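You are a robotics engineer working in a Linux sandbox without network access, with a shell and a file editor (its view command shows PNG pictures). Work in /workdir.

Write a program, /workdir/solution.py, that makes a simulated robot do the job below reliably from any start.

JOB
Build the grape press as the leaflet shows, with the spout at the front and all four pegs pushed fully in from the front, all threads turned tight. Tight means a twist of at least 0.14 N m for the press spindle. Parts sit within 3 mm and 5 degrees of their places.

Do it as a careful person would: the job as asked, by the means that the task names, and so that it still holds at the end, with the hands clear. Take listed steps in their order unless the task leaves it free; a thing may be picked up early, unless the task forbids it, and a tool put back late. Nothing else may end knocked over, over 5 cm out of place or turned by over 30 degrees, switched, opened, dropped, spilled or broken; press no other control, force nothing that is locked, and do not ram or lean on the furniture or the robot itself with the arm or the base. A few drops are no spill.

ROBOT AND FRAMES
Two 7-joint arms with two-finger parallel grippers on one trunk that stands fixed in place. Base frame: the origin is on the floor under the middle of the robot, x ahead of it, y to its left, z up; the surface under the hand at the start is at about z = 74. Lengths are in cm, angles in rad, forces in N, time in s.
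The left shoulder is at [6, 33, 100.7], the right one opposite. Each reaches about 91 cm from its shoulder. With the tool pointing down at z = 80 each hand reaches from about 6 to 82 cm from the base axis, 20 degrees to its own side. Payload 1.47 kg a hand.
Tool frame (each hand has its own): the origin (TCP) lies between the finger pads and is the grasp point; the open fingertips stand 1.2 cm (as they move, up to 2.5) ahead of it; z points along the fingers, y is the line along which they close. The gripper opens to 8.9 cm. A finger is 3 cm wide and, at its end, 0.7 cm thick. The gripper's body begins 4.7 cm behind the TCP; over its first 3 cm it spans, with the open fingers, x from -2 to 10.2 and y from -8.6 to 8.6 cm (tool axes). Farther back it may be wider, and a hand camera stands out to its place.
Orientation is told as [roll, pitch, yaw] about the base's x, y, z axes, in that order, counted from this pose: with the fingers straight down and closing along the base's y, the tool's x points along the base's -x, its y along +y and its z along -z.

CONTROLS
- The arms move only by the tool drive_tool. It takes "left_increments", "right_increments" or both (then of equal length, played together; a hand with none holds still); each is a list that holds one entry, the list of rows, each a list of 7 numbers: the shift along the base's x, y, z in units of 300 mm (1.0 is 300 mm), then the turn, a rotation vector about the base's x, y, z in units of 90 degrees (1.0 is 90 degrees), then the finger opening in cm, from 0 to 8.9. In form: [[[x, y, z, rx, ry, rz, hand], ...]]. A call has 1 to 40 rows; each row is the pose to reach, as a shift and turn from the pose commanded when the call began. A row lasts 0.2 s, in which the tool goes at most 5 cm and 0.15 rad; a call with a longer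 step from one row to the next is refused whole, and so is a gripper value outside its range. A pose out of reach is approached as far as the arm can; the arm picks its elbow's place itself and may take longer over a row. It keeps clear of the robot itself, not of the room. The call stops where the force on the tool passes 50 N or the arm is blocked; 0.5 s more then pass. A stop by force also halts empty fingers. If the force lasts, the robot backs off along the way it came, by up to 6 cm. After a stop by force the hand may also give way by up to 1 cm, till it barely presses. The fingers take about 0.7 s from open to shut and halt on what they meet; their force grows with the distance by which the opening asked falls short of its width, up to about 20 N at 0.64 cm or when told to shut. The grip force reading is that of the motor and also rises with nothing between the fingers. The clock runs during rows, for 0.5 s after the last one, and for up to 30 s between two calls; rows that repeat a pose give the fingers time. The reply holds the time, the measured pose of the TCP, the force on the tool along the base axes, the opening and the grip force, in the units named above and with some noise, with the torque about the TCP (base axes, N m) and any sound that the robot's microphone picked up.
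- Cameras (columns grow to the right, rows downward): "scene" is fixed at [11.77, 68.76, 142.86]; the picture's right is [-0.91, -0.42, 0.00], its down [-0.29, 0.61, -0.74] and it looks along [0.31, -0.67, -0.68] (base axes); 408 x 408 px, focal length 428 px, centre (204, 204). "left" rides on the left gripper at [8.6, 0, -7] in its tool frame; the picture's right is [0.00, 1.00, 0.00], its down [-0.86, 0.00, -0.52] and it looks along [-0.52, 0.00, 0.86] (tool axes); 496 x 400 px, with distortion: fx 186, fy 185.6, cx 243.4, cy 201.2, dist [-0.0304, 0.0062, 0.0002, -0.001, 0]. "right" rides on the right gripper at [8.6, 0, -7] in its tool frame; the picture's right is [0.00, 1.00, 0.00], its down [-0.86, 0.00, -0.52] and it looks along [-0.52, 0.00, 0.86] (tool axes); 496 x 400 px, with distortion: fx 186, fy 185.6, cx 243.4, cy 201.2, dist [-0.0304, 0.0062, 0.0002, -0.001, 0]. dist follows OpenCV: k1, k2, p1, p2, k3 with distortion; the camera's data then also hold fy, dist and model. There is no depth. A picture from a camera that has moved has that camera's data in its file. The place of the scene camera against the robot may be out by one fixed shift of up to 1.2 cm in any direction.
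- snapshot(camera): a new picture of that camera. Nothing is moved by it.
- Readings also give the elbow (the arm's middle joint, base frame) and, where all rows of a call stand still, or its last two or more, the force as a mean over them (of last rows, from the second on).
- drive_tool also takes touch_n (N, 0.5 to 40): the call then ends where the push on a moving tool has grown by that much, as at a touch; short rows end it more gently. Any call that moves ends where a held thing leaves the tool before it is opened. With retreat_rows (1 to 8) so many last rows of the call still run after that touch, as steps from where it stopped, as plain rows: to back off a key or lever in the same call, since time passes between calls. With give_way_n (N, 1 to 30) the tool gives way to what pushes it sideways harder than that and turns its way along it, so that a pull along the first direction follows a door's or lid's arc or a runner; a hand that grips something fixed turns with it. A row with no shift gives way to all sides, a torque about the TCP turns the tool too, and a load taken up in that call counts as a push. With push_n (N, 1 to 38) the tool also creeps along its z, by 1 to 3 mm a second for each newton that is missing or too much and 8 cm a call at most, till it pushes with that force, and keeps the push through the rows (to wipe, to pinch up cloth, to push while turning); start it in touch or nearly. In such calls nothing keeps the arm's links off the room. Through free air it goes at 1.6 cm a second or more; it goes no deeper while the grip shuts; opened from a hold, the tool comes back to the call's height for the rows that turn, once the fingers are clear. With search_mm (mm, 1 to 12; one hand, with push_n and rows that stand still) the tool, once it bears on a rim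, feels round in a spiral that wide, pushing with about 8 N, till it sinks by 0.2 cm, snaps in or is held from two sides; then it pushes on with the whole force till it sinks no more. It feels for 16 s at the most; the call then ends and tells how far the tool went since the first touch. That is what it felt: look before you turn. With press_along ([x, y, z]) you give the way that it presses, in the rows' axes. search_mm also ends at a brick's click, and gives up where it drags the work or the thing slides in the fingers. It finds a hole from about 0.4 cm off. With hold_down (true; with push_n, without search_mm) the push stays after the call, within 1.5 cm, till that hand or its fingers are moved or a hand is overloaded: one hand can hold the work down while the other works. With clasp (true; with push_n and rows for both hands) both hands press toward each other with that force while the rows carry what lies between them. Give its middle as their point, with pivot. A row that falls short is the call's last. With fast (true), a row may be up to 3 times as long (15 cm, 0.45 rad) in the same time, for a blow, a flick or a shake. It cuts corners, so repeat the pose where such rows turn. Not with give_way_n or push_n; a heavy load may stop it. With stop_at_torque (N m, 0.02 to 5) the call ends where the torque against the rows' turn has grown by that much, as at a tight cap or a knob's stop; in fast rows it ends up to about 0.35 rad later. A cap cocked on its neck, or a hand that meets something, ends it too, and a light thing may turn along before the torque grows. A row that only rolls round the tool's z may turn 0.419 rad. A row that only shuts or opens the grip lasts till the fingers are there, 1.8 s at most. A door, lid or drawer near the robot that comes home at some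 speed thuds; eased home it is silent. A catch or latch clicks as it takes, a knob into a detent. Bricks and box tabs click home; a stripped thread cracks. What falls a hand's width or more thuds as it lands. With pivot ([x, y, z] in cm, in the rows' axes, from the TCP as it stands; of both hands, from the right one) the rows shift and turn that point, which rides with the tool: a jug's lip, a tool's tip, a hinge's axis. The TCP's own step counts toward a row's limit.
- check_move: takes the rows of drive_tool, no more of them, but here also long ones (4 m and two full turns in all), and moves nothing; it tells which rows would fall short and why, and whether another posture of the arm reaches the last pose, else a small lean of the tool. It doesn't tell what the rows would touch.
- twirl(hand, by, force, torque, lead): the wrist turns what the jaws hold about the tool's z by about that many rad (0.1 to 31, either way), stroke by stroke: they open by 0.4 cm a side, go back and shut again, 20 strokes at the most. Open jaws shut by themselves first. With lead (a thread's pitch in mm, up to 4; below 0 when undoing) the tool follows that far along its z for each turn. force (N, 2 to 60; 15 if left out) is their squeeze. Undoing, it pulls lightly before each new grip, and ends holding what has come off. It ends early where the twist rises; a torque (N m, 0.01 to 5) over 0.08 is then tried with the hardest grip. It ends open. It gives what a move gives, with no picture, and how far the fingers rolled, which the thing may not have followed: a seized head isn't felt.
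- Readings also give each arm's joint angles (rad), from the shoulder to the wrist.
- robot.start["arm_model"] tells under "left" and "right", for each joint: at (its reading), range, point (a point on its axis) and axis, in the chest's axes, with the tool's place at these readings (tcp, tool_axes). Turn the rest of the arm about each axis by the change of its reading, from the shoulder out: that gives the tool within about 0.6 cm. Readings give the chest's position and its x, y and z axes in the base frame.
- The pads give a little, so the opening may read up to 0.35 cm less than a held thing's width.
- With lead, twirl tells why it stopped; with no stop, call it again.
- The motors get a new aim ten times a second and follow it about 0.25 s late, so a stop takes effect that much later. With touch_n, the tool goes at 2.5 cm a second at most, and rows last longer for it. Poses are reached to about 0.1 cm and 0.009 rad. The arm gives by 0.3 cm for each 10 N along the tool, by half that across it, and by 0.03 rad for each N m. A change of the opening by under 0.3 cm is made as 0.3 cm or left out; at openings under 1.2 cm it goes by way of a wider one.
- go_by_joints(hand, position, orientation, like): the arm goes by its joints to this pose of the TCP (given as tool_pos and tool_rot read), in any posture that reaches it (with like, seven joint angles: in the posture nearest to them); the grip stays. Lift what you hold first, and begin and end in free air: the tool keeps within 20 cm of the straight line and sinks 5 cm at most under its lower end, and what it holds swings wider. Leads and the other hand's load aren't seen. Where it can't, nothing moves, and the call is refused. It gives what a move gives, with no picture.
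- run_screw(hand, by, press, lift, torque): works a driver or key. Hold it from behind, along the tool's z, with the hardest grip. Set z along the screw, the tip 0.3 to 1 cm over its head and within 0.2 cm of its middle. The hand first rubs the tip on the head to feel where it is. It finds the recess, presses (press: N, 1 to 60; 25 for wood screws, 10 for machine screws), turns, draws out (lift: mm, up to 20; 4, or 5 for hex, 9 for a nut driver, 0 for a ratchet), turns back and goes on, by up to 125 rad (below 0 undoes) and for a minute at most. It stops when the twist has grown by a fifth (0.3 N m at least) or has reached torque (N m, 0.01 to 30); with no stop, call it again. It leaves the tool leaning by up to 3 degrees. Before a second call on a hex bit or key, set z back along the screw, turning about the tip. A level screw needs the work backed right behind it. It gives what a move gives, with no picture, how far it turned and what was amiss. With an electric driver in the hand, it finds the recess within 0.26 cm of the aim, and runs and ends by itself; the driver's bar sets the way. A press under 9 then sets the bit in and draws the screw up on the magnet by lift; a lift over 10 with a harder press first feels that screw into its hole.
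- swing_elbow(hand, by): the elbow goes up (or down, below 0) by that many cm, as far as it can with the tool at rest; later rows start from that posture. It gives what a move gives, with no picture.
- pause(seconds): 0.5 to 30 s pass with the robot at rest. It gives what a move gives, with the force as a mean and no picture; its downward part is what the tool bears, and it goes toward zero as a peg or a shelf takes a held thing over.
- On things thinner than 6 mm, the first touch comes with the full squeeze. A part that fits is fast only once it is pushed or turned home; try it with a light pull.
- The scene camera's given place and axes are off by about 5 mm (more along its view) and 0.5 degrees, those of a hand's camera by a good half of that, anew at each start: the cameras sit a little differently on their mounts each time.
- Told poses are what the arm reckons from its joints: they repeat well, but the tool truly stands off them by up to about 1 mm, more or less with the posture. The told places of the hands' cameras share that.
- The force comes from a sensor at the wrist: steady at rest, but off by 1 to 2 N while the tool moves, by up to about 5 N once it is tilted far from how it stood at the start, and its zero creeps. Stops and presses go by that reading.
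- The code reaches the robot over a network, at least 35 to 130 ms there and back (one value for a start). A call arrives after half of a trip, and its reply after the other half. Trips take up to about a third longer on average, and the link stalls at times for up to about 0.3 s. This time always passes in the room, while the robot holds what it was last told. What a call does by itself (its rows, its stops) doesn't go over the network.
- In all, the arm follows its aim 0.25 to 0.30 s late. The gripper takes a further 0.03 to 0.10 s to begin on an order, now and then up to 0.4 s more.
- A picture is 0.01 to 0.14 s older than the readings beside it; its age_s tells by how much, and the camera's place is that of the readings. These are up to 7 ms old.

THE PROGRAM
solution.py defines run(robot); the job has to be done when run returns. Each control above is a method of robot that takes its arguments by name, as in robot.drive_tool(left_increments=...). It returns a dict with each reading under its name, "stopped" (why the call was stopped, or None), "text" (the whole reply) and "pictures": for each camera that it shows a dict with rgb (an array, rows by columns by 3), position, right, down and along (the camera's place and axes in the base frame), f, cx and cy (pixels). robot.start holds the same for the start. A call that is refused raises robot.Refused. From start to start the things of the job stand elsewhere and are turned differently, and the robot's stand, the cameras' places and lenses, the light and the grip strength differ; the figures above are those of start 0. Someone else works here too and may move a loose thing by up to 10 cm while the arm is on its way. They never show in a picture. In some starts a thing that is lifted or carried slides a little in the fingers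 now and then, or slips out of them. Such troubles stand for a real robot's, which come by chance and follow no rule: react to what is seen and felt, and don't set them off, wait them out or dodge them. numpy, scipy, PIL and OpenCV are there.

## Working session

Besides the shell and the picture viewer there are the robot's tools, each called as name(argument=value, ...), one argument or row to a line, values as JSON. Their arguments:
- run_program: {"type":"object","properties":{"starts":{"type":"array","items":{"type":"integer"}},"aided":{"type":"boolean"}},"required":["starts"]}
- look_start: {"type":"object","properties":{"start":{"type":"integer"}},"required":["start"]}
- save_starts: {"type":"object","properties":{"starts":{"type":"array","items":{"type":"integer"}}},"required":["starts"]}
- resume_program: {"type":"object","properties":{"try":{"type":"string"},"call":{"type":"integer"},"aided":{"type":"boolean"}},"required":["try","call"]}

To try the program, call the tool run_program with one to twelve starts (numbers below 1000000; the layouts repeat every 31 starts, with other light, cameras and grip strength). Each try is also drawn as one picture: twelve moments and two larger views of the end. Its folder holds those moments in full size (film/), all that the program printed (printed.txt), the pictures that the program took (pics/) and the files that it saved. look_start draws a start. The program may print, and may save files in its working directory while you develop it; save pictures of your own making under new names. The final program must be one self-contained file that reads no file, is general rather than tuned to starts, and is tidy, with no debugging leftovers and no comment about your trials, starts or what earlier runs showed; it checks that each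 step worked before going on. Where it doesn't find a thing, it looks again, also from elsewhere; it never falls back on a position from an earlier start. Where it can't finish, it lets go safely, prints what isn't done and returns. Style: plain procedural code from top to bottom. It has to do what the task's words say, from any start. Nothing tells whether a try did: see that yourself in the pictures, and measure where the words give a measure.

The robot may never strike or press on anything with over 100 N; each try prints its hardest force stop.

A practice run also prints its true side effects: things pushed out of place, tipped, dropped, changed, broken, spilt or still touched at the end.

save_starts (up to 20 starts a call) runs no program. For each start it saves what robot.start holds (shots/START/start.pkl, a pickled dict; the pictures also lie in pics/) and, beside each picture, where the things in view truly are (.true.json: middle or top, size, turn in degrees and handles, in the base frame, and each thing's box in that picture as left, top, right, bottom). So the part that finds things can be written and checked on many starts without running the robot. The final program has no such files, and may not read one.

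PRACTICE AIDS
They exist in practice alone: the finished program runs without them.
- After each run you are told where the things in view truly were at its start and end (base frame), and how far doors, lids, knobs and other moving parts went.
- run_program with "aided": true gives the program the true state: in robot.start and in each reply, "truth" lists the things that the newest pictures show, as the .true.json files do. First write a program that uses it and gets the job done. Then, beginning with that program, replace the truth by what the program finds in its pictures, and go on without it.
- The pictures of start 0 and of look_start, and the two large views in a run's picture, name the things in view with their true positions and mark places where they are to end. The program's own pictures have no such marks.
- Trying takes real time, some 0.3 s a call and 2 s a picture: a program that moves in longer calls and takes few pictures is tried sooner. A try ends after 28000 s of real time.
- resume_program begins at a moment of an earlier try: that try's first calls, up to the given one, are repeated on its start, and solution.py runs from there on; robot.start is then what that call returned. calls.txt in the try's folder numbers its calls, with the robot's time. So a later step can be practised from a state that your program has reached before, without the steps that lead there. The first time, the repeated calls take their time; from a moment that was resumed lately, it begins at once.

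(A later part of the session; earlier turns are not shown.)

```bash
cd /workdir/dev; cat s0_parts.py s1_arm.py
```

```text
"""Builds the grape press: finds the parts with the hand cameras, then plans, fits and checks them one by one.

Lengths are in cm. A pose is a 4 x 4 matrix in the robot's base frame.
"""
from itertools import product
from types import SimpleNamespace

import cv2
import numpy as np
from scipy import ndimage
from scipy.spatial import cKDTree
from scipy.spatial.transform import Rotation

TABLE = 74.0
CORNER, FAR_CORNER = np.array([14.0, -80.0, TABLE]), np.array([96.0, 80.0, TABLE + 36])
CELL = 0.5
HANDS = ("left", "right")
SIDE = {"left": 1, "right": -1}
OTHER = {"left": "right", "right": "left"}
X, Y, Z = np.eye(3)
SAME = np.eye(4)
inv = np.linalg.inv
norm = np.linalg.norm
state = SimpleNamespace()


# ---------------------------------------------------------------- poses

def shift(vector):
    pose = np.eye(4)
    pose[:3, 3] = vector
    return pose


def turn(axis, degrees):
    pose = np.eye(4)
    pose[:3, :3] = Rotation.from_rotvec(np.radians(degrees) * axis).as_matrix()
    return pose


def apply(pose, points):
    return points @ pose[..., :3, :3].swapaxes(-1, -2) + pose[..., None, :3, 3]


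def turn_between(start, end):
    return Rotation.from_matrix(end[..., :3, :3] @ start[..., :3, :3].swapaxes(-1, -2)).as_rotvec()


def pointing_down(place, yaw, tilt=0):
    """A tool pose. With yaw 180 the camera is on the far side, and tilt swings the fingers toward that side."""
    return shift(place) @ turn(Z, yaw) @ turn(Y, tilt + 180)


# ---------------------------------------------------------------- the shapes of the parts

def box(centre, size, colour=None, edged=True):
    """A block; without a colour it is an opening or a marking, of which only the edges count."""
    return SimpleNamespace(axis=None, slant=None, centre=np.array(centre, float), half=np.array(size) / 2, colour=colour,
                           edged=edged)


def seam(start, end):
    """A single straight edge."""
    piece = box(np.add(start, end) / 2, np.abs(np.subtract(end, start)))
    piece.slant = np.sign(np.subtract(end, start))
    return piece


def rod(axis, centre, diameter, length, colour=None, bore=0.0, edged=True):
    piece = box(centre, np.where(np.arange(3) == axis, length, diameter), colour, edged)
    piece.axis, piece.bore = axis, bore / 2
    return piece


BOTH = (-1, 1)
POST_Y = 10.5
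PEG_SLOTS = (-6.9, -2.3, 2.3, 6.9)
PARTS = ("pan", "basket", "plate", "block", "post", "peg", "beam", "spindle")
STACKED = PARTS[:4]  # these have play in their seats
STEPS = ("pan", "basket", "plate", "block", "post", "post", "peg", "peg", "beam", "peg", "peg", "spindle")
SHAPES = {
    "base": [box((0, 0, 4.2), (4.8, 27.4, 3.6), "oak")]
    + [box((s * 4.7, 0, 4.2), (4.6, 14.0, 3.6), "oak") for s in BOTH]
    + [box((0, s * 5.16, 1.2), (19.3, 3.1, 2.4), "walnut") for s in BOTH]
    + [box((0, s * POST_Y, 4.2), (1.7, 2.7, 3.6)) for s in BOTH]
    + [rod(0, (0, s * POST_Y, 4.2), 1.0, 4.8) for s in BOTH]
    + [rod(2, (s * 5.18, t * 5.18, 6.5), 1.5, 1.0, "walnut") for s in BOTH for t in BOTH],
    "pan": [rod(2, (0, 0, 1.0), 12.65, 2.0, "red", 12.2, False), rod(2, (0, 0, 2.0), 13.1, 0, "red", 12.4),
            rod(2, (0, 0, 0.15), 12.2, 0.3, "red", 0, False), rod(2, (0, 0, 0), 12.65, 0),
            box((-7.7, 0, 0.15), (2.9, 2.7, 0.3), "red", False), seam((-9.15, -1.35, 0.15), (-9.15, 1.35, 0.15))]
    + [box((x, s * 1.2, height / 2), (1.4, 0.3, height), "red", False) for s in BOTH for x, height in ((-7.05, 1.4), (-8.45, 0.85))]
    + [seam((-6.5, s * 1.35, high), (-9.15, s * 1.35, low)) for s in BOTH for high, low in ((2.0, 0.9), (0, 0))],
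    "basket": [rod(2, (0, 0, 3.75), 10.2, 7.5, "maple", 8.8), rod(2, (0, 0, 7.45), 8.8, 0), rod(2, (0, 0, 4.65), 8.8, 0),
               rod(2, (0, 0, 2.3), 8.8, 4.6, "dark", 0, False)],
    "plate": [rod(2, (0, 0, 0.6), 8.5, 1.2, "maple"), rod(2, (0, 0, 2.3), 3.2, 2.2, "maple"),
              rod(2, (0, 0, 3.8), 0.7, 0.8, "steel")],
    "block": [rod(2, (0, 0, 1.17), 4.3, 2.34, "walnut")],
    "post": [box((0, 0, 0), (3.2, 3.6, 12.4), "oak")]
    + [box((0, 0, s * 7.925), (1.5, 2.55, 3.45), "oak") for s in BOTH]
    + [rod(0, (0, 0, s * 8.0), 1.0, 1.5) for s in BOTH],
    "peg": [rod(2, (0, 0, -1.05), 1.7, 1.9, "walnut"), rod(2, (0, 0, 2.6), 0.95, 5.4, "walnut")],
    "beam": [box((0, 0, 1.8), (4.8, 27.4, 3.6), "oak"), rod(2, (0, 0, 3.8), 4.0, 0), rod(2, (0, 0, 3.8), 2.2, 0)]
    + [box((0, s * POST_Y, 1.8), (1.7, 2.7, 3.6)) for s in BOTH]
    + [rod(0, (0, s * POST_Y, 1.8), 1.0, 4.8) for s in BOTH],
    "spindle": [rod(2, (0, 0, 8.5), 3.2, 2.4, "maple"), rod(1, (0, 0, 8.35), 1.2, 8.6, "maple"),
                rod(2, (0, 0, 4.65), 2.0, 5.3, "maple"), rod(2, (0, 0, 1.0), 1.35, 2.0, "maple")]
    + [rod(1, (0, s * 4.95, 8.35), 1.6, 1.5, "maple", 0, False) for s in BOTH],
    "post holder": [box((0, 0, 1.9), (8.0, 23.0, 3.8), "maple")],
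    "peg holder": [box((0, 0, 0.95), (5.2, 19.0, 1.9), "maple", False), box((0, 0, 1.3), (5.2, 19.0, 2.6))]
    + [box((0, y, 2.2), (5.2, length, 0.8), "maple", False) for y, length in ((-8.6, 1.8), (-4.6, 3), (0, 3), (4.6, 3), (8.6, 1.8))],
    "leaflet": [box((0.1, 0, 14.85), (0.2, 42.0, 29.7), "paper")],
    "dish": [rod(2, (0, 0, 2.2), 15.5, 4.4, "clay")],
    "jug": [rod(2, (0, 0, 2.5), 13.0, 5.0, "green"), rod(2, (0, 0, 10.5), 21.0, 11.0, "green")],
    "unseen": [box((65, 0, 9.5), (90, 220, 19), "dark"), box((93, 0, 12.5), (34, 220, 25), "dark")],
}


# the ways in which each thing can lie on the table, and the turns that leave it looking the same
LYING = turn(Y, 90)
RESTS = {kind: [SAME] for kind in SHAPES}
RESTS["post"] = [shift(1.6 * Z) @ LYING, shift(1.8 * Z) @ turn(X, 90), shift(9.7 * Z)]
RESTS["spindle"] = [SAME, shift(0.68 * Z) @ turn(Y, 83.5)]
RESTS["peg"] = [shift(0.85 * Z) @ turn(Y, 94.5)]
RESTS["leaflet"] = [turn(Y, 26.8)]
ROUND = ("basket", "plate", "block", "peg")
ALIKE = {kind: [SAME] for kind in SHAPES}
ALIKE.update({kind: [SAME, turn(Z, 180)] for kind in ("base", "beam", "spindle", "post holder", "peg holder")})
ALIKE["post"] = [SAME, turn(X, 180), turn(Y, 180), turn(Z, 180)]
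LIMITS = {kind: [piece.centre + s * piece.half for piece in shape for s in BOTH] for kind, shape in SHAPES.items()}
HALF = {kind: np.ptp(limits, axis=0) / 2 for kind, limits in LIMITS.items()}
CENTRE = {kind: np.min(limits, axis=0) + HALF[kind] for kind, limits in LIMITS.items()}
SIZE = {kind: norm(half) for kind, half in HALF.items()}


def new_thing(kind, pose):
    return SimpleNamespace(kind=kind, pose=pose, shape=SHAPES[kind], fitted=False, belief=None, merit=0)


def distance_to(shape, points):
    """Signed distance from points, given in the shape's frame, to its solid pieces."""
    nearest = np.full(points.shape[:-1], 99.0)
    for piece in shape:
        if piece.colour is None:
            continue
        local = points - piece.centre
        if piece.axis is None:
            over = [np.abs(local[..., i]) - piece.half[i] for i in range(3)]
        else:
            radius = np.hypot(local[..., piece.axis - 1], local[..., piece.axis - 2])
            radial = radius - piece.half[piece.axis - 1]
            over = [np.maximum(radial, piece.bore - radius) if piece.bore else radial,
                    np.abs(local[..., piece.axis]) - piece.half[piece.axis]]
        outside = np.sqrt(sum(np.maximum(o, 0) ** 2 for o in over))
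        nearest = np.minimum(nearest, outside + np.minimum(np.max(over, axis=0), 0))
    return nearest


def middle(thing):
    return thing.pose[:3, :3] @ CENTRE[thing.kind] + thing.pose[:3, 3]


def grown(shape, by):
    return [SimpleNamespace(**{**vars(p), "half": (p.half + by).clip(0.1), "bore": 0}) for p in shape if p.colour]


def skin(shape, step):
    """Points spread over the surface of a shape."""
    found = []
    for piece in shape:
        if piece.colour is None:
            continue
        grid = np.array(list(product(*[np.linspace(-1, 1, int(2 * h / step) + 2) for h in piece.half])))
        grid = grid[np.abs(grid).max(axis=1) > 0.999]
        if piece.axis is not None:
            across = np.arange(3) != piece.axis
            ring = grid[:, across]
            grid[:, across] *= (np.abs(ring).max(axis=1) / norm(ring, axis=1).clip(1e-9))[:, None]
        found.append(piece.centre + piece.half * grid)
    found = np.concatenate(found)
    return found[np.abs(distance_to(shape, found)) < 0.01]


def room(points, pads, things):
    """How much more than their pads the points (... x n x 3) stand off the table and the things."""
    flat, pads = points.reshape(-1, 3), np.broadcast_to(pads, points.shape[:-1]).ravel()
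    spare = flat[:, 2] - TABLE - pads
    lows, highs = flat.T.copy() - (pads + 2), flat.T.copy() + (pads + 2)
    for thing in things:
        centre, half = middle(thing)[:, None], np.abs(thing.pose[:3, :3]) @ HALF[thing.kind][:, None]
        near = np.flatnonzero(((highs > centre - half) & (lows < centre + half)).all(axis=0))
        if len(near):
            local = (flat[near] - thing.pose[:3, 3]) @ thing.pose[:3, :3]
            spare[near] = np.minimum(spare[near], distance_to(thing.shape, local) - pads[near])
    return spare.reshape(points.shape[:-1]).min(axis=-1).clip(None, 2)


# ---------------------------------------------------------------- the arms and hands as models

HAND_BODY = [box((0.5, 0, -6.4), (5.4, 10.6, 3.4), "white"), box((0, 0, -11.8), (7.4, 10.6, 7.4), "white"),
             box((-4.4, 0, -10.1), (2.8, 5.0, 3.8), "black"), box((9.3, 0, -8.0), (3.4, 2.8, 3.2), "black"),
             box((5.8, 0, -10.6), (3.8, 1.6, 3.4), "black")]
CAMERA = np.array([8.6, 0, -7])
BODY_SKIN = np.vstack([skin(HAND_BODY[:1], 1.8), skin(HAND_BODY[1:], 3.0)])
POLE = np.array([-14.0, 0.0])
PARKED = {hand: pointing_down((24, side * 80, 112), 180 + side * 69) for hand, side in SIDE.items()}
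CLEARANCE = 1.5  # kept on the way from one place to another
UNSEEN = new_thing("unseen", shift(TABLE * Z))  # where things may stand that aren't known


def fingertip(opening):
    """How far the fingertips stand ahead of the tool's origin."""
    return 2.5 - 1.3 * (opening / 8.9) ** 2.2


def finger_shape(opening):
    tip, half = fingertip(opening), opening / 2
    pieces = (((half + 0.35, tip - 0.5), (3.0, 0.7, 1.0)), ((half + 0.6, tip - 2.6), (3.0, 1.2, 3.2)),
              ((half + 1.7, tip - 5.0), (2.4, 2.2, 1.8)), ((half + 3.2, tip - 6.4), (2.4, 2.6, 1.8)))
    return [box((0, s * y, z), size, "black") for s in BOTH for (y, z), size in pieces]


def hand_points(opening):
    """Points on the hand, in the tool's frame, and the clearance that each should keep."""
    fingers = skin(finger_shape(opening), 1.1)
    pads = np.where(fingers[:, 2] > fingertip(opening) - 4.3, 0.2, 0.4)
    return np.vstack([fingers, BODY_SKIN]), np.concatenate([pads, np.full(len(BODY_SKIN), 1.0)])


def read_arm(hand):
    model = {key: np.array(value, float) for key, value in state.robot.start["arm_model"][hand].items()}
    chest = np.eye(4)
    chest[:3, :3], chest[:3, 3] = np.transpose(state.reply["chest axes"]), state.reply["chest position"]
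    axes, points = model["axis"] / norm(model["axis"], axis=1)[:, None] @ chest[:3, :3].T, apply(chest, model["point"])
    twists = np.zeros((7, 4, 4))
    twists[:, :3, :3] = np.cross(np.eye(3), axes[:, None])
    twists[:, :3, 3] = np.cross(points, axes)
    home = shift(model["tcp"])
    home[:3, :3] = Rotation.from_matrix(model["tool_axes"].T).as_matrix()
    return SimpleNamespace(at=model["at"], low=model["range"][:, 0], high=model["range"][:, 1], axes=axes,
                           points=points, twists=twists, home=chest @ home)


def forward(hand, joints):
    """Tool poses, joint axes and joint places for rows of joint angles."""
    arm = state.arms[hand]
    chain = np.broadcast_to(SAME, (len(joints), 4, 4))
    axes, places = [], []
    for i, twist in enumerate(arm.twists):
        axes.append(chain[:, :3, :3] @ arm.axes[i])
        places.append(chain[:, :3, :3] @ arm.points[i] + chain[:, :3, 3])
        angle = (joints[:, i] - arm.at[i])[:, None, None]
        chain = chain @ (SAME + np.sin(angle) * twist + (1 - np.cos(angle)) * (twist @ twist))
    return chain @ arm.home, np.stack(axes, 1), np.stack(places, 1)


def inverse(hand, poses, joints, rounds=30):
    """Joint angles near the given ones that reach the poses with the elbow up, and whether they do."""
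    arm = state.arms[hand]
    joints = joints.copy()
    for step in range(rounds):
        tools, axes, places = forward(hand, joints)
        error = np.hstack([(poses[:, :3, 3] - tools[:, :3, 3]) / 30, turn_between(tools, poses)])
        effect = np.concatenate([np.cross(axes, tools[:, None, :3, 3] - places) / 30, axes], axis=2)
        drift = np.zeros_like(joints)
        drift[:, 2] = -0.3 * joints[:, 2] * (step < rounds - 5)
        wanted = error - np.einsum("nji,nj->ni", effect, drift)
        change = drift + (effect @ np.linalg.solve(effect.swapaxes(1, 2) @ effect + 0.002 * np.eye(6),
                                                   wanted[..., None]))[..., 0]
        joints += change / np.maximum(1, 2 * np.abs(change).max(axis=1, keepdims=True))
        joints[:, 0::2] = (joints[:, 0::2] + np.pi) % (2 * np.pi) - np.pi
        joints[:, 1::2] = joints[:, 1::2].clip(arm.low[1::2], arm.high[1::2])
    return joints, norm(error, axis=1) < 0.003


def skeleton(hand, joints):
    """The tool poses and points along the arm: 8 on column and upper arm, 6 on the forearm, 6 on the hand."""
    tools, _, places = forward(hand, joints)
    lines = ((places[:, 0] - 27 * Z, places[:, 0], 4), (places[:, 0], places[:, 2], 4), (places[:, 3], places[:, 4], 6))
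    points = [a + (b - a) * k / n for a, b, n in lines for k in range(1, n + 1)]
    on_hand = np.array([[0, 0, -25], [0, 0, -19], [0, 0, -13], [0, 0, -7], [0, 0, -1], [6, 0, -9]])
    return tools, np.concatenate([np.stack(points, 1), apply(tools, on_hand)], axis=1)


def arm_room(hand, joints, things):
    """The tool poses, the arm's room to spare toward the robot itself, and that toward the table and the things."""
    tools, points = skeleton(hand, joints)
    apart = norm(points[:, 4:, None] - state.idle[OTHER[hand]], axis=-1).min(axis=(1, 2)) - 18.5
    own = norm(points[:, 13:, None] - points[:, None, :8], axis=-1).min(axis=(1, 2)) - 15.5
    pole = norm(points[..., :2] - POLE, axis=-1).min(axis=1) - 17
    return tools, np.min([apart, own, pole], axis=0), room(points[:, 8:16], np.array([8.0] * 6 + [6.5, 5.5]), things)


def strain(hand, joints, things):
    """How awkward the postures are; infinite for those that are not to be used."""
    arm = state.arms[hand]
    play = np.minimum(joints - arm.low, arm.high - joints)
    play[:, 3] = np.minimum(play[:, 3], joints[:, 3] - 0.42)
    spare = np.minimum(*arm_room(hand, joints, things)[1:])
    cost = 6 * ((0.6 - play).clip(0) ** 2).sum(axis=1) + 0.5 * np.abs(joints[:, 2]) + 0.1 * np.abs(joints[:, 4])
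    return np.where((play.min(axis=1) > 0.12) & (spare > 0), cost + 0.45 * (2 - spare), np.inf)


def postures(hand, chains, things):
    """For each chain of tool poses (n x k x 4 x 4), the best joint angles along it and their strain."""
    arm = state.arms[hand]
    out = chains[:, 0, :3, 3] - 25 * chains[:, 0, :3, 2] - arm.points[0]
    wrists = np.array([(roll, bend, spin) for roll, bend in ((0, 1.2), (0, -0.7), (1.6, 0.9), (-1.6, 0.9))
                       for spin in (-1.6, 1.6)])
    joints = np.zeros((len(chains), len(wrists), 7))
    joints[..., 0] = (np.arctan2(out[:, 1], out[:, 0]) * arm.axes[0, 2])[:, None]
    joints[..., 3], joints[..., 4:] = 1.8, wrists
    joints = joints.reshape(-1, 7)
    chains = np.repeat(chains, len(wrists), axis=0)
    found, cost = np.zeros(chains.shape[:2] + (7,)), np.zeros(len(chains))
    for k in range(chains.shape[1]):
        alive = np.isfinite(cost)
        if not alive.any():
            break
        solved, reached = inverse(hand, chains[alive, k], joints[alive], 12 if k else 30)
        if k:
            reached &= np.abs(solved - joints[alive]).max(axis=1) < 1.0
        cost[alive] = np.maximum(cost[alive], np.where(reached, strain(hand, solved, things), np.inf))
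        joints[alive] = found[alive, k] = solved
    best = cost.reshape(-1, len(wrists)).argmin(axis=1) + np.arange(0, len(cost), len(wrists))
    return found[best], cost[best]


# ---------------------------------------------------------------- moving

def measured_joints(hand):
    return np.array(state.reply[hand + "_joint angles"])


def arms_now():
    return {hand: skeleton(hand, measured_joints(hand)[None])[1][0] for hand in HANDS}


def tool(hand):
    pose = shift(state.reply[hand + "_tool_pos"])
    pose[:3, :3] = Rotation.from_euler("xyz", state.reply[hand + "_tool_rot"]).as_matrix()
    return pose @ turn(Y, 180)


def rows_along(hand, poses, step):
    """Rows that lead from the tool's pose through the poses in straight lines."""
    rows, start = [], tool(hand)
    for a, b in zip([start] + poses[:-1], poses):
        way, spin = b[:3, 3] - a[:3, 3], turn_between(a, b)
        count = int(max(1, np.ceil(norm(way) / step), np.ceil(norm(spin) / 0.12)))
        for k in np.arange(1, count + 1) / count:
            rotation = Rotation.from_rotvec(k * spin) * Rotation.from_rotvec(turn_between(start, a))
            rows.append([*((a[:3, 3] + k * way - start[:3, 3]) / 30), *(rotation.as_rotvec() / (np.pi / 2)),
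                         state.opening[hand]])
    return rows


def drive(hand, rows, **options):
    state.reply = state.robot.drive_tool(**{hand + "_increments": [rows]}, **options)
    return state.reply["stopped"]


def move(hand, pose, step=3.0, **options):
    """Moves the tool in a straight line; tells whether it got there."""
    for _ in range(4):
        rows = rows_along(hand, [pose], step)
        if drive(hand, rows[:40], **options):
            return False
        if len(rows) <= 40:
            break
    return norm(tool(hand)[:3, 3] - pose[:3, 3]) < 0.4


def stand(hand, rows, **options):
    return drive(hand, [[0, 0, 0, 0, 0, 0, state.opening[hand]]] * rows, **options)


def set_fingers(hand, opening):
    state.opening[hand] = float(np.clip(opening, 0, 8.9))
    stand(hand, 2)


def obstacles(*left_out):
    return [t for t in state.things + state.clutter if not any(t is other for other in left_out)]


def path_room(hand, start, end, points, pads, things):
    """The least room to spare for the arm and these points of the hand on the way between two postures."""
    joints = np.linspace(start, end, int(np.abs(end - start).max() / 0.04) + 2)
    tools, inner, outer = arm_room(hand, joints, things)
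    if inner.min() < min(0, inner[0]) - 0.3:
        return -99
    return min(outer.min(), room(apply(tools, points), pads, things).min())


def ways_out(hand, joints, *moving):
    """Postures to which the tool can rise or draw back from this one, each with the length of that way."""
    arm, pose = state.arms[hand], forward(hand, joints[None])[0][0]
    least = min(path_room(hand, joints, joints, *moving) - 0.2, 0.2)
    inward = (arm.points[0] - pose[:3, 3]) * (1, 1, 0)
    found = [(0, [joints])]
    for extra, way in enumerate((Z, Z - pose[:3, 2], Z + 0.6 * inward / norm(inward), Z - 0.6 * inward / norm(inward))):
        stops = [joints]
        for length in (4, 9, 15, 22, 30):
            (raised,), (reached,) = inverse(hand, (shift(length * way / norm(way)) @ pose)[None], stops[-1][None], 12)
            if not reached or np.abs(raised - stops[-1]).max() > 0.8 or (np.abs(raised) > arm.high - 0.08)[0::2].any() \
                    or path_room(hand, stops[-1], raised, *moving) < least:
                break
            stops = stops + [raised]
            found.append((length + 4 * extra, [joints, *stops[2:-1:2], raised]))
    return found


def route(hand, start, goal, opening, load, things):
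    """Postures that lead from start to goal: with a load as low as is clear, else well above the table."""
    points, pads = hand_points(opening)
    if load:
        carried = apply(load.pose, skin(load.thing.shape, 1.5))
        points, pads = np.vstack([points, carried]), np.concatenate([pads, np.full(len(carried), 0.3)])
    ends = sorted(product(*(ways_out(hand, joints, points, pads, things) for joints in (start, goal))),
                  key=lambda pair: pair[0][0] + pair[1][0] + 0.5 * abs(pair[0][0] - pair[1][0]))
    places = forward(hand, np.array([start, goal]))[0][:, :3, 3]
    far = not load and norm(places[0] - places[1]) > 20
    for avoided in ([things + [UNSEEN], things] if far else [things]):
        free = {id(stops): path_room(hand, stops[-1], stops[-1], points, pads, avoided) >= CLEARANCE
                for stops in {id(stops): stops for pair in ends for _, stops in pair}.values()}
        pairs = [(out, back) for (_, out), (_, back) in ends if free[id(out)] and free[id(back)]]
        ways = [(out, [], back) for out, back in pairs[:60]]
        for (lean, fold), (out, back) in product(((-0.1, 1.5), (-0.4, 1.5), (-0.1, 1.1)), pairs[::len(pairs) // 6 + 1]):
            ways.append((out, [np.array([q[0], lean, 0, fold, *q[4:]]) for q in (out[-1], back[-1])], back))
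        for out, high, back in ways:
            stops = [out[-1], *high, back[-1]]
            if all(upright(hand, a, b, load) and path_room(hand, a, b, points, pads, avoided) >= CLEARANCE
                   for a, b in zip(stops, stops[1:])):
                return out + high + back[::-1]
    return None


def upright(hand, start, end, load):
    """Whether the basket, if that is the load, stays upright on the way between two postures."""
    if not load or load.thing.kind != "basket":
        return True
    return (forward(hand, np.linspace(start, end, 12))[0] @ load.pose)[:, 2, 2].min() > 0.85


def hop(hand, joints, pose=None, splits=2):
    """Goes by the joints to a posture nearby; where that is refused, in halves, and at last in a straight line."""
    pose = forward(hand, joints[None])[0][0] if pose is None else pose
    angles = Rotation.from_matrix((pose @ turn(Y, 180))[:3, :3]).as_euler("xyz")
    try:
        state.reply = state.robot.go_by_joints(hand=hand, position=pose[:3, 3].tolist(),
                                               orientation=angles.tolist(), like=joints.tolist())
    except state.robot.Refused:
        if splits == 0:
            return move(hand, pose)
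        return hop(hand, (measured_joints(hand) + joints) / 2, None, splits - 1) and hop(hand, joints, pose, splits - 1)
    return not state.reply["stopped"]


def travel(hand, goal, pose=None):
    """Takes the arm by its joints to the goal posture, and the tool to the pose if one is given."""
    load = state.load[hand]
    state.idle = arms_now()
    way = route(hand, measured_joints(hand), goal, state.reply[hand + "_grip_width"], load, obstacles(load and load.thing))
    if way is None:
        return False
    stops = [q for a, b in zip(way, way[1:]) for q in np.linspace(a, b, int(np.ceil(np.abs(b - a).max() / 0.7)) + 1)[1:]]
    return all(hop(hand, q) for q in stops[:-1]) and hop(hand, goal, pose)


def go_to(hand, pose):
    """Takes the empty hand to a pose in free air; tells whether it got there."""
    points, pads = hand_points(state.opening[hand])
    state.idle = arms_now()
    joints, cost = postures(hand, pose[None, None], obstacles())
    return np.isfinite(cost[0]) and room(apply(pose, points), pads, obstacles()) > 1 and travel(hand, joints[0, 0], pose)


def park(hand):
    """Takes the arm out of the other one's way, to the side of the table."""
    return norm(tool(hand)[:3, 3] - PARKED[hand][:3, 3]) < 3 or go_to(hand, PARKED[hand])


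def make_way_for(hand):
    return park(OTHER[hand]) or not state.load[hand] and park(hand) and park(OTHER[hand])
```

```bash
cd /workdir/dev; cat s2_see.py s3_find.py
```

```text
# ---------------------------------------------------------------- pictures

# Colours relative to the table top, as (yellowness, redness, brightness): the mean and the spread of each shade.
SHADES = (("table", (0, 0, 0.03), (0.022, 0.014, 0.16)), ("table", (0.02, 0, -0.4), (0.03, 0.018, 0.25)),
          ("table", (0.09, 0.015, -1.0), (0.06, 0.03, 0.3)),
          ("maple", (0.19, -0.03, 0.13), (0.05, 0.016, 0.15)), ("maple", (0.22, -0.015, -0.4), (0.08, 0.022, 0.3)),
          ("oak", (0.39, 0.055, -0.27), (0.08, 0.024, 0.15)), ("oak", (0.44, 0.06, -0.8), (0.1, 0.035, 0.3)),
          ("walnut", (0.2, 0.13, -0.95), (0.11, 0.04, 0.35)), ("walnut", (0.1, 0.075, -0.6), (0.06, 0.03, 0.25)),
          ("red", (-0.01, 0.7, -1.1), (0.06, 0.2, 0.35)), ("red", (-0.03, 0.28, -0.55), (0.05, 0.1, 0.25)),
          ("paper", (-0.11, -0.022, 0.43), (0.028, 0.018, 0.12)), ("steel", (-0.09, -0.01, -0.1), (0.028, 0.02, 0.22)),
          ("clay", (0.2, 0.38, -0.58), (0.07, 0.03, 0.18)), ("clay", (0.42, 0.34, -0.8), (0.14, 0.06, 0.25)),
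          ("floor", (0.38, 0.22, -0.15), (0.12, 0.06, 0.25)), ("green", (0.3, -0.65, -0.35), (0.14, 0.2, 0.35)),
          ("dark", (-0.1, 0.02, -1.3), (0.15, 0.1, 0.5)))
COLOURS = tuple(dict.fromkeys(name for name, _, _ in SHADES))
PALETTE = {kind: {piece.colour for piece in shape} - {None} for kind, shape in SHAPES.items()}
PALETTE.update({"plate": {"maple"}, "block": {"walnut", "steel"}})


def camera_on(hand, picture):
    """The pose, in the tool's frame, of the hand's camera that took this picture."""
    pose = shift(picture["position"])
    pose[:3, :3] = Rotation.from_matrix([picture["right"], picture["down"], picture["along"]]).as_matrix().T
    return inv(tool(hand)) @ pose


def camera(view):
    """The camera's axes (as rows) and place, with what has been learnt of how it sits on its mount."""
    mount = state.mounts[view.hand]
    return Rotation.from_rotvec(mount[3:]).as_matrix() @ view.axes, view.place + mount[:3] @ view.axes


def project(view, points):
    """Pixels of the points, and the points in the camera's frame."""
    axes, place = camera(view)
    local = (points - place) @ axes.T
    x, y = np.moveaxis(local[..., :2] / local[..., 2:].clip(0.5), -1, 0)
    k1, k2, p1, p2, k3 = view.lens
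    r2 = (x * x + y * y).clip(None, 4)
    gain = 1 + r2 * (k1 + r2 * (k2 + r2 * k3))
    bent = [x * gain + 2 * p1 * x * y + p2 * (r2 + 2 * x * x), y * gain + p1 * (r2 + 2 * y * y) + 2 * p2 * x * y]
    return np.stack(bent, axis=-1) * view.focal + view.centre, local


def pixel_index(view, points):
    """For each point its pixel in the flattened picture; 0, which is never free, where it isn't in view."""
    pixels, local = project(view, points)
    height, width = view.free.shape
    column, row = np.moveaxis(np.rint(pixels).astype(np.int32), -1, 0)
    index = (row * width + column) * ((local[..., 2] > 2) & (column >= 0) & (column < width) & (row >= 0) & (row < height))
    return index * view.free.ravel()[index]


def silhouette(view, shape, pose):
    mask = np.zeros(view.free.shape, np.uint8)
    for piece in shape:
        pixels, local = project(view, apply(pose, skin([piece], 1.5)))
        if (local[:, 2] > 2).all():
            cv2.fillConvexPoly(mask, cv2.convexHull(np.rint(pixels).astype(np.int32)), 1)
    return mask > 0


def read_view(hand, picture):
    rgb = picture["rgb"][:int(picture["cy"] + 0.7 * picture["fy"])].astype(np.float32)  # the rest shows the hand
    red, green, blue = cv2.split(np.log(cv2.GaussianBlur(rgb, (0, 0), 0.7) + 8))
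    pose = tool(hand) @ state.cameras[hand]
    view = SimpleNamespace(
        hand=hand, place=pose[:3, 3], axes=pose[:3, :3].T, lens=np.array(picture["dist"], float),
        focal=np.array([picture["f"], picture["fy"]]), centre=np.array([picture["cx"], picture["cy"]]),
        contrast=cv2.GaussianBlur(cv2.cvtColor(rgb / 255, cv2.COLOR_RGB2Lab) * np.float32([1, 1.5, 1.5]), (0, 0), 0.6),
        tint=cv2.merge([green - blue, red - green - 0.55 * (green - blue), green]), free=np.zeros(green.shape, bool))
    view.free[4:-4, 4:-4] = True
    opening = state.reply[hand + "_grip_width"]
    fingers = finger_shape(opening)
    pads = silhouette(view, [piece for piece in fingers if piece.centre[2] > fingertip(opening) - 3], tool(hand))
    links = silhouette(view, grown(fingers + [box((0, 0, fingertip(opening) - 6), (2.4, opening + 11, 2), "black")], 0.3),
                       tool(hand))
    black = red < np.median(red[pads]) + 0.6
    view.free &= ~ndimage.binary_dilation(pads | links & black, iterations=4)
    return view


def snapshot(hand):
    return read_view(hand, state.robot.snapshot(camera=hand)["pictures"][hand])


def table_tint(views):
    """The commonest colour that these pictures show on the middle of the table."""
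    spots = np.array([(x, y, TABLE) for x in range(32, 66) for y in range(-55, 55)])
    indices = [pixel_index(view, spots) for view in views]
    seen = np.vstack([view.tint.reshape(-1, 3)[index[index > 0]] for view, index in zip(views, indices)])
    tint = np.median(seen, axis=0)
    for _ in range(8):
        tint = np.average(seen, axis=0, weights=np.exp(-(((seen - tint) / (0.06, 0.04, 0.3)) ** 2).sum(axis=1)))
    return tint


def colours(view):
    """For each colour, how likely each pixel of the flattened picture is to show it."""
    if not hasattr(view, "colours"):
        tint = (view.tint.reshape(-1, 3) - state.tints[view.hand]).astype(np.float32)
        odds = {name: np.zeros(len(tint), np.float32) for name in COLOURS}
        for name, mean, spread in SHADES:
            odds[name] += (1 + (((tint - np.float32(mean)) / np.float32(spread)) ** 2).sum(axis=1) / 6) ** -4.5 \
                / np.prod(spread)
        total = sum(odds.values())
        view.colours, view.tint = {name: (value / total).astype(np.float16) for name, value in odds.items()}, None
    return view.colours


# ---------------------------------------------------------------- fitting shapes to the edges in pictures

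def outline(shape, eye, step):
    """Points on a shape's edges and on its outline as seen from the eye, their directions, and each one's line."""
    lines = []
    for piece in (piece for piece in shape if piece.edged):
        along = [np.linspace(-1, 1, max(2, int(2 * h / step))) * max(0.3, 1 - 0.25 / max(h, 0.01)) for h in piece.half]
        if piece.slant is not None:
            lines.append((piece, np.outer(max(along, key=len), piece.slant), piece.slant * piece.half / norm(piece.half)))
            continue
        if piece.axis is None:
            for a, s, t in product(range(3), BOTH, BOTH):
                if piece.half[a] > 0.2:
                    lines.append((piece, np.outer(along[a], SAME[a, :3]) + s * SAME[(a + 1) % 3, :3]
                                  + t * SAME[(a + 2) % 3, :3], SAME[a, :3]))
            continue
        axis, u, v = (SAME[(piece.axis + k) % 3, :3] for k in range(3))
        radius, to_eye = piece.half @ u, eye - piece.centre
        angles = np.linspace(0, 2 * np.pi, max(12, int(6.3 * radius / step)), endpoint=False)[:, None]
        ring, tangent = np.cos(angles) * u + np.sin(angles) * v, np.cos(angles) * v - np.sin(angles) * u
        lines += [(piece, ring + s * axis, tangent) for s in (BOTH if piece.half @ axis else (1,))]
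        if piece.colour and np.hypot(to_eye @ u, to_eye @ v) > radius:
            for s in BOTH:
                angle = np.arctan2(to_eye @ v, to_eye @ u) + s * np.arccos(radius / np.hypot(to_eye @ u, to_eye @ v))
                lines.append((piece, np.outer(along[piece.axis], axis) + np.cos(angle) * u + np.sin(angle) * v, axis))
    return (np.vstack([piece.centre + piece.half * unit for piece, unit, _ in lines]),
            np.vstack([np.broadcast_to(direction, unit.shape) for _, unit, direction in lines]),
            np.concatenate([np.full(len(unit), k) for k, (_, unit, _) in enumerate(lines)]))


def hidden(thing, eye, points):
    """Which of the points the thing hides from the eye."""
    eye = (eye - thing.pose[:3, 3]) @ thing.pose[:3, :3]
    rays = (points - thing.pose[:3, 3]) @ thing.pose[:3, :3] - eye + 1e-9
    covered = np.zeros(len(points), bool)
    for piece in thing.shape:
        if piece.colour is None:
            continue
        half, start = piece.half - 0.04, eye - piece.centre
        a, b = (-half - start) / rays, (half - start) / rays
        enter, leave = np.minimum(a, b).max(axis=1), np.maximum(a, b).min(axis=1)
        if piece.axis is not None:
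            across = np.arange(3) != piece.axis
            square, mixed = (rays[:, across] ** 2).sum(axis=1), rays[:, across] @ start[across]
            root = np.sqrt((mixed ** 2 - square * (start[across] @ start[across] - half[piece.axis - 1] ** 2)).clip(0))
            enter, leave = np.maximum(enter, (-mixed - root) / square), np.minimum(leave, (-mixed + root) / square)
            ends = start[across] + np.stack([enter, leave.clip(None, 1)])[..., None] * rays[:, across]
            enter[(norm(ends, axis=2) < piece.bore + 0.04).all(axis=0)] = 1
        covered |= (enter < leave) & (enter < 1) & (leave > 0)
    return covered


def in_sight(view, thing, points):
    """Which of these points on the thing the picture shows, given all that is known to be in the way."""
    eye = camera(view)[1]
    shown = pixel_index(view, points) > 0
    shown[shown] = ~hidden(thing, eye, points[shown])
    to_thing = middle(thing) - eye
    for other in obstacles(thing):
        to_other = middle(other) - eye
        apart = norm(np.cross(to_other, to_thing)) / norm(to_thing)
        if shown.any() and apart < SIZE[other.kind] + SIZE[thing.kind]:
            shown[shown] = ~hidden(other, eye, points[shown])
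    return shown


def visible_edges(view, thing):
    """The edge points, in the thing's frame, that the picture should show on their own, and their normals in it."""
    eye = apply(inv(thing.pose), camera(view)[1])[0]
    points, directions, lines = outline(thing.shape, eye, max(0.3, norm(middle(thing) - camera(view)[1]) / 60))
    shown = in_sight(view, thing, apply(thing.pose, points))
    points, directions, lines = points[shown], directions[shown], lines[shown]
    pixels, local = project(view, apply(thing.pose, points))
    tangents = project(view, apply(thing.pose, points + 0.05 * directions))[0] - pixels
    lengths = norm(tangents, axis=1)
    normals = tangents[:, ::-1] * (-1, 1) / lengths[:, None].clip(1e-9)
    usable = lengths > 0.015 * view.focal[0] / local[:, 2]
    i, j = cKDTree(pixels).query_pairs(6, output_type="ndarray").T
    gap = np.abs(((pixels[i] - pixels[j]) * normals[i]).sum(axis=1))
    crowded = (lines[i] != lines[j]) & (np.abs((normals[i] * normals[j]).sum(axis=1)) > 0.9) & (gap > 0.02) & (gap < 2.5)
    usable[i[crowded]] = usable[j[crowded]] = False
    return points[usable], normals[usable]


def find_edges(view, pixels, normals, reach):
    """How far along each normal the picture has an edge, and how strong that is (0 to 1)."""
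    steps = np.arange(-reach - 1, reach + 1.01, 0.5)
    profile = 0
    for aside in (-1.2, 0, 1.2):
        spots = (pixels + aside * normals[:, ::-1] * (1, -1))[:, None] + steps[:, None] * normals[:, None]
        profile = profile + cv2.remap(view.contrast, spots.astype(np.float32), None, cv2.INTER_LINEAR,
                                      borderMode=cv2.BORDER_REPLICATE) / 3
    slope, steps = norm(profile[:, 2:] - profile[:, :-2], axis=2), steps[2:-2]
    before, here, after = slope[:, :-2], slope[:, 1:-1], slope[:, 2:]
    merit = np.where((here >= before) & (here > after), here.clip(None, 15) * np.exp(-(steps / reach) ** 2), 0)
    best = np.arange(len(pixels)), merit.argmax(axis=1)
    bend = (before[best] - 2 * here[best] + after[best]).clip(None, -1e-6)
    strength = np.where(merit[best] > 0, ((here[best] - 1.5) / 5).clip(0, 1), 0)
    return np.where(strength > 0, steps[best[1]] + 0.25 * (before[best] - after[best]) / bend, 0), strength


def leeway(travel, degrees, axes=np.eye(3), pivot=np.zeros(3)):
    """The stiffness of a belief that a pose is right within so many cm along and degrees about the axes.

    The pivot, given from the thing's middle, is the point that this holds for.
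    """
    motion = np.kron(np.eye(2), axes.T)
    motion[:3, 3:] = axes.T @ np.cross(np.eye(3), pivot).T
    spread = np.concatenate([np.broadcast_to(travel, 3), np.radians(np.broadcast_to(degrees, 3))])
    return motion.T @ np.diag(spread ** -2.0) @ motion


ON_TABLE = leeway((2, 2, 0.005), (0.02, 0.02, 15))
ANYHOW = leeway(1.5, 12)
SEATED = leeway(0.4, 3)
MOUNT = leeway(0.3, 0.4)


def fit(things, views, beliefs, reaches, calibrate=False):
    """Moves the things till their edges lie on those in the pictures; with calibrate, the cameras' mounts too."""
    size = 6 * len(things) + 12
    moved = np.zeros(size)
    moved[-12:] = np.concatenate([state.mounts[hand] for hand in HANDS]) * calibrate
    stiffness = np.zeros((size, size))
    for k, belief in enumerate(list(beliefs) + [MOUNT] * 2):
        stiffness[6 * k:6 * k + 6, 6 * k:6 * k + 6] = belief
    for step, reach in enumerate(reaches):
        if step % 2 == 0:
            edges = [(k, view, *visible_edges(view, thing)) for k, thing in enumerate(things) for view in views
                     if norm(middle(thing) - view.place) < 70 and np.dot(middle(thing) - view.place, view.axes[2]) > 0]
        slopes, offsets, weights = [np.zeros((0, size))], [[]], [[]]
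        for k, view, points, normals in edges:
            if len(points) == 0:
                continue
            world = apply(things[k].pose, points)
            pixels, local = project(view, world)
            offset, strength = find_edges(view, pixels, normals, reach)
            pull = np.c_[normals, -(normals * local[:, :2]).sum(axis=1) / local[:, 2]] * view.focal[0] / local[:, 2:]
            push = pull @ camera(view)[0]
            slope = np.zeros((len(points), size))
            slope[:, 6 * k:6 * k + 6] = np.c_[push, np.cross(world - middle(things[k]), push)]
            if calibrate:
                column = size - 12 + 6 * HANDS.index(view.hand)
                slope[:, column:column + 6] = np.c_[-pull, np.cross(local, pull)]
            slopes.append(slope)
            offsets.append(offset)
            weights.append(strength * min(0.5, 40 / len(points)) * 1.2 / (1 + (14 / local[:, 2]) ** 2))
        slopes, offsets, weights = np.vstack(slopes), np.concatenate(offsets), np.concatenate(weights)
        change = np.zeros(size)
        for scale in (1.0, 0.6, 0.4, 0.3, 0.25):
            weighted = slopes.T * (weights / (1 + ((offsets - slopes @ change) / (scale * reach)) ** 2))
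            change = np.linalg.solve(weighted @ slopes + stiffness, weighted @ offsets - stiffness @ moved)
        moved += change
        for k, thing in enumerate(things):
            centre, spin = middle(thing), np.eye(4)
            spin[:3, :3] = Rotation.from_rotvec(change[6 * k + 3:6 * k + 6]).as_matrix()
            thing.pose = shift(centre + change[6 * k:6 * k + 3]) @ spin @ shift(-centre) @ thing.pose
        if calibrate:
            state.mounts = dict(zip(HANDS, moved[-12:].reshape(2, 6).copy()))


def likeness(thing, views):
    """How well the pictures show the thing where it is thought to be, by its edges and its colours (0 to 1)."""
    surfaces = [skin([piece], 0.7) for piece in thing.shape if piece.colour]
    pieces = np.concatenate([np.full(len(points), k) for k, points in enumerate(surfaces)])
    surface = apply(thing.pose, np.vstack(surfaces))
    edges, matching, seen = [np.zeros(4)], np.full(len(surfaces), 2.0), np.full(len(surfaces), 4.0)
    for view in views:
        points, normals = visible_edges(view, thing)
        if len(points):
            pixels, local = project(view, apply(thing.pose, points))
            offset, strength = find_edges(view, pixels, normals, 3 + 2 * (local[:, 2].min() < 15))
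            edges.append(strength * np.exp(-(offset / np.maximum(1.2, 0.14 * view.focal[0] / local[:, 2])) ** 2))
            shown = in_sight(view, thing, surface)
            index = pixel_index(view, surface[shown])
            np.add.at(matching, pieces[shown], sum(colours(view)[name][index] for name in PALETTE[thing.kind]))
            np.add.at(seen, pieces[shown], 1)
    return np.concatenate(edges).mean() * np.exp(0.5 * np.average(np.log(matching / seen), weights=np.sqrt(seen)))

# ---------------------------------------------------------------- finding the things on the table

INVENTORY = ("base", "beam", "post holder", "peg holder", "pan", "basket", "leaflet", "plate", "post", "post", "spindle",
             "peg", "peg", "peg", "peg", "block")
PLAUSIBLE, LIKELY, CONVINCING = 0.2, 0.27, 0.35
LEAFLET_FOOT = [box((0.4, 0, 1.2), (1.2, 42.0, 1.4), "paper")]
GRID = tuple(((FAR_CORNER - CORNER - 10 * Z) / CELL).astype(int))


def cell_centres(cells):
    return (np.stack(np.unravel_index(cells, GRID), axis=-1) + 0.5) * CELL + CORNER


def table_top(views):
    """The outline of the table that the robot stands at."""
    spots = cell_centres(np.arange(0, np.prod(GRID), GRID[2])) - CELL / 2 * Z
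    indices = [pixel_index(view, spots) for view in views]
    votes = sum(np.where(index > 0, colours(view)["table"][index] - np.float32(0.5), 0) for view, index in zip(views, indices))
    patches = ndimage.label(ndimage.binary_opening(votes.reshape(GRID[:2]) > 0.3, iterations=3))[0].ravel()
    central = (patches > 0) & (np.abs(spots[:, :2] - (55, 0)) < (20, 50)).all(axis=1)
    return cv2.convexHull(spots[np.isin(patches, patches[central]), :2].astype(np.float32))


def over_table(spots):
    """How far these spots are inside the table's outline."""
    corners = state.table[:, 0]
    sides = np.roll(corners, -1, axis=0) - corners
    inward = sides[:, ::-1] * (-1, 1) / norm(sides, axis=1)[:, None]
    return (spots[..., :2] @ inward.T - (corners * inward).sum(axis=1)).min(axis=-1)


def carve(views):
    """The cells of space over the table through which it isn't seen, and where each picture shows them."""
    columns = np.arange(0, np.prod(GRID), GRID[2])
    kept = []
    for cells in np.array_split(columns[over_table(cell_centres(columns)) > -3, None] + np.arange(GRID[2]), 40):
        cells = cells.ravel()
        centres, votes = cell_centres(cells), np.zeros(len(cells), np.float32)
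        for view in views:
            index = pixel_index(view, centres)
            votes += np.where(index > 0, colours(view)["table"][index] - np.float32(0.3), 0)
            keep = votes < 1.5
            cells, centres, votes = cells[keep], centres[keep], votes[keep]
        indices = np.array([cells] + [pixel_index(view, centres) for view in views], np.int32)
        kept.append(indices[:, (indices[1:] > 0).sum(axis=0) > 1])
    kept = np.hstack(kept)
    return SimpleNamespace(cells=kept[0], indices=kept[1:], views=views,
                           spoken_for=[np.zeros(view.free.size, np.uint16) for view in views])


def speak_for(space, thing):
    """Marks the thing's own colours in its outline as explained, so that they don't count for another thing."""
    for view, marks in zip(space.views, space.spoken_for):
        mask = silhouette(view, grown(thing.shape, 0.3), thing.pose).ravel()
        for name in {"leaflet": COLOURS[1:], "beam": ("oak", "walnut", "green")}.get(thing.kind, PALETTE[thing.kind]):
            marks[mask] |= 1 << COLOURS.index(name)


def evidence(space, palette):
    """For each cell, from -1 to 1, how well the pictures agree that it is filled with these colours."""
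    total = np.zeros(len(space.cells), np.float32)
    for view, index, marks in zip(space.views, space.indices, space.spoken_for):
        vote = np.zeros(view.free.size, np.float32)
        for name, share in colours(view).items():
            if name in palette:
                vote += share * (marks & 1 << COLOURS.index(name) == 0)
            else:
                vote -= share * np.float32(1.0 if name in ("table", "paper", "floor") else 0.3)
        if "paper" in palette:
            vote = cv2.morphologyEx(vote.reshape(view.free.shape), cv2.MORPH_CLOSE, np.ones((41, 41))).ravel()
        vote[0] = 0
        total += vote[index]
    volume = np.full(np.prod(GRID), -0.8, np.float32)
    volume[space.cells] = total / ((space.indices > 0).sum(axis=0) + 1)
    return volume


def stances(kind, anyhow):
    """The turns in which a thing is looked for: as it rests on the table or, with anyhow, also leaning."""
    if not anyhow:
        widest = {"basket": 0, "plate": 0, "block": 0, "leaflet": 30, "pan": 180, "spindle": 180, "peg": 180}.get(kind, 90)
        return [turn(Z, yaw) @ rest for rest in RESTS[kind] for yaw in range(-widest, widest + 1, 5)]
    rolls = (0,) if kind in ROUND else range(0, 360 if kind == "pan" else 180, 45)
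    return [turn(Z, yaw) @ turn(Y, lean) @ turn(Z, roll) for lean in range(0, 91 if kind == "post" else 181, 10)
            for yaw in np.linspace(0, 360, 1 + int(35 * np.sin(np.radians(lean))), endpoint=False) for roll in rolls]


def proposals(kind, volume, anyhow, count):
    """The poses in which the thing's shape best fills the cells of its colours, with none of them round it."""
    shape = LEAFLET_FOOT if kind == "leaflet" else SHAPES[kind]
    centre = shape[0].centre if kind == "leaflet" else CENTRE[kind]
    rng = np.random.default_rng(0)
    core = [rng.permutation(skin([piece], 0.4)) for piece in grown(shape, -0.3)]
    shares = np.sqrt([len(points) for points in core])
    core = rng.permutation(np.vstack([points[:int(100 * share / shares.sum())] for points, share in zip(core, shares)]))
    halo = rng.permutation(skin(grown(shape, 1.2), 0.7))[:80]
    strides = np.array([GRID[1] * GRID[2], GRID[2], 1])
    filled = np.flatnonzero(volume > 0.1)
    spots = cell_centres(filled)
    filled = filled[(over_table(spots) > 0) & (np.hypot(spots[:, 0] - 6, np.abs(spots[:, 1]) - 33) < 83)]
    filled = filled if len(filled) < 20000 or not anyhow else rng.choice(filled, 20000, replace=False)
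    found, turns = [], stances(kind, anyhow)
    for stance in turns:
        inner, outer = (np.rint((points - centre) @ stance[:3, :3].T / CELL).astype(int) for points in (core, halo))
        outer = outer[(outer[:, 2] <= inner[:, 2].max()) & (outer[:, 2] >= inner[:, 2].min())]
        level = apply(stance, centre)[0, 2]
        cells = filled if anyhow else filled[filled % GRID[2] == int(level / CELL)]
        for used, keep in ((8, 300), (100, 6 + 200 // len(turns))):
            scores = volume.take(cells[:, None] + inner[:used] @ strides, mode="clip").mean(axis=1) \
                - 0.6 * volume.take(cells[:, None] + outer[:used] @ strides, mode="clip").clip(0).mean(axis=1)
            best = np.argsort(-scores)[:keep]
            cells, scores = cells[best], scores[best]
        for score, place in zip(scores, cell_centres(cells)):
            place = place if anyhow else np.array([*place[:2], TABLE + level])
            found.append((score, shift(place - apply(stance, centre)[0]) @ stance))
    chosen = []
    for score, pose in sorted(found, key=lambda item: -item[0]):
        if score > -0.2 and len(chosen) < count and not any(near(kind, pose, other, 1.2, 15) for other in chosen):
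            chosen.append(pose)
    return chosen


def offset(kind, pose, other):
    """How far, in cm and in degrees, a thing in this pose is from looking like one in the other."""
    if kind in ROUND:
        angle = np.arccos(np.clip(pose[:3, 2] @ other[:3, 2], -1, 1))
    else:
        angle = min(norm(turn_between(pose @ alike, other)) for alike in ALIKE[kind])
    return norm(apply(pose - other, CENTRE[kind])), np.degrees(angle)


def near(kind, pose, other, travel, degrees):
    distance, angle = offset(kind, pose, other)
    return distance < travel and angle < degrees


def at_rest(thing):
    """The nearest pose in which the thing rests on the table."""
    options = []
    for rest, alike in product(RESTS[thing.kind], ALIKE[thing.kind]):
        spin = thing.pose @ alike @ inv(rest)
        stance = turn(Z, np.degrees(np.arctan2(spin[1, 0] - spin[0, 1], spin[0, 0] + spin[1, 1]))) @ rest
        options.append(shift((*(middle(thing) - apply(stance, CENTRE[thing.kind])[0])[:2], TABLE)) @ stance)
    return min(options, key=lambda pose: offset(thing.kind, thing.pose, pose)[1])


def best_views(thing, views, count=8):
    """The nearest pictures that show most of the thing."""
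    points = apply(thing.pose, skin(thing.shape, 2.0))
    worth = [(pixel_index(view, points) > 0).mean() ** 2 / norm(view.place - middle(thing)) for view in views]
    return [views[k] for k in np.argsort(worth)[::-1][:count] if worth[k] > 0]


def tried_out(kind, pose, belief, views):
    """A thing fitted to the pictures from this first guess, with the merit that it has there."""
    thing = new_thing(kind, pose)
    thing.belief, views = belief, best_views(thing, views)
    fit([thing], views, [belief], (6, 5, 4, 3, 2.5, 2.5))
    points = apply(thing.pose, skin(thing.shape, 1.0))
    clash = -min([points[:, 2].min() - TABLE] + [distance_to(t.shape, apply(inv(t.pose), points)).min()
                                                 for t in obstacles() if belief is not SEATED])
    thing.merit = likeness(thing, views) * (0.92 if belief is ANYHOW else 1) - 0.2 * max(0, clash - 0.7)
    return thing


def search(kind, space):
    """The likeliest thing of this kind among what isn't accounted for; None if there is no likely one."""
    volume = evidence(space, PALETTE[kind])
    guesses = [(pose, ON_TABLE) for pose in proposals(kind, volume, False, 10)]
    if kind == "pan":  # one wall of the spout is easily taken for the other
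        guesses += [(pose @ turn(Z, yaw), ON_TABLE) for pose, _ in guesses[:1] for yaw in (-20, -10, 10, 20)]
    if kind == "leaflet":  # all the space that it hides looks like paper
        guesses += [(shift(-ahead * X) @ pose, ON_TABLE) for pose, _ in guesses[:4] for ahead in (1.5, 3, 4.5, 6)]
    for holder in state.things:
        if (kind, holder.kind) == ("peg", "peg holder"):
            slots = [holder.pose @ alike @ shift((-2.75, y, 2.4)) @ LYING for alike in ALIKE[holder.kind] for y in PEG_SLOTS]
            guesses += [(pose, SEATED) for pose in slots]
    guesses += [(thing.pose, SEATED) for thing in state.lost if thing.kind == kind]
    found = [tried_out(kind, pose, belief, space.views) for pose, belief in guesses
             if not any(t.kind == kind and near(kind, t.pose, pose, 3 if belief is SEATED else 1, 181) for t in state.things)]
    if kind in ("post", "spindle") or kind in PARTS and max((t.merit for t in found), default=0) < CONVINCING:
        leaning = [tried_out(kind, pose, ANYHOW, space.views) for pose in proposals(kind, volume, True, 6)]
        found += leaning + [tried_out(kind, at_rest(t), ON_TABLE, space.views) for t in leaning
                            if near(kind, t.pose, at_rest(t), 0.8, 10)]
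    return max((t for t in found if t.merit > (PLAUSIBLE if t.belief is SEATED else LIKELY)), key=lambda t: t.merit, default=None)


def missing():
    """The kinds of the things whose places aren't known, as often as one is missing."""
    kinds = list(INVENTORY)
    for thing in state.things:
        kinds.remove(thing.kind)
    return kinds


def find_clutter(space):
    """The dishes and jugs on the table, placed by their near sides, which the pictures show best."""
    found = []
    for kind in ("dish", "jug"):
        solid = (evidence(space, PALETTE[kind]) > 0.2).reshape(GRID)[..., int(3.2 / CELL)]
        patches, count = ndimage.label(ndimage.binary_opening(solid, iterations=2))
        for patch in range(1, count + 1):
            spots = (np.argwhere(patches == patch) + 0.5) * CELL + CORNER[:2]
            if len(spots) * CELL ** 2 > 30:
                away = spots.mean(axis=0) - (45, 0)
                away /= norm(away)
                depth = (spots - spots.mean(axis=0)) @ away
                centre = spots.mean(axis=0) + away * (depth.min() + SHAPES[kind][0].half[0] - 0.5)
                found.append(new_thing(kind, shift((*centre, TABLE))))
    return found


def take_stock(views):
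    """Checks the known things against these pictures of the whole table, and looks for the others."""
    first = state.table is None
    if first:
        state.tints = {hand: table_tint([view for view in views if view.hand == hand]) for hand in HANDS}
        state.table, state.clutter = table_top(views), []
    space = carve(views)
    for thing in [t for t in state.things if not t.fitted]:
        state.things = [t for t in state.things if t is not thing]
        again = tried_out(thing.kind, thing.pose, thing.belief, views)
        if again.merit > 0.75 * min(thing.merit, 0.6):
            thing.pose = again.pose
            state.things.append(thing)
    for thing in state.things:
        speak_for(space, thing)
    for kind in missing():
        thing = search(kind, space)
        if thing:
            state.things.append(thing)
            speak_for(space, thing)
        if first and kind in ("base", "basket", "spindle"):
            fit(state.things, views, [t.belief for t in state.things], (5, 4, 3, 3, 2.5, 2.5), calibrate=True)
    if first:
        state.clutter = find_clutter(space)
        for thing in state.things:
            thing.merit = likeness(thing, best_views(thing, views))
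```

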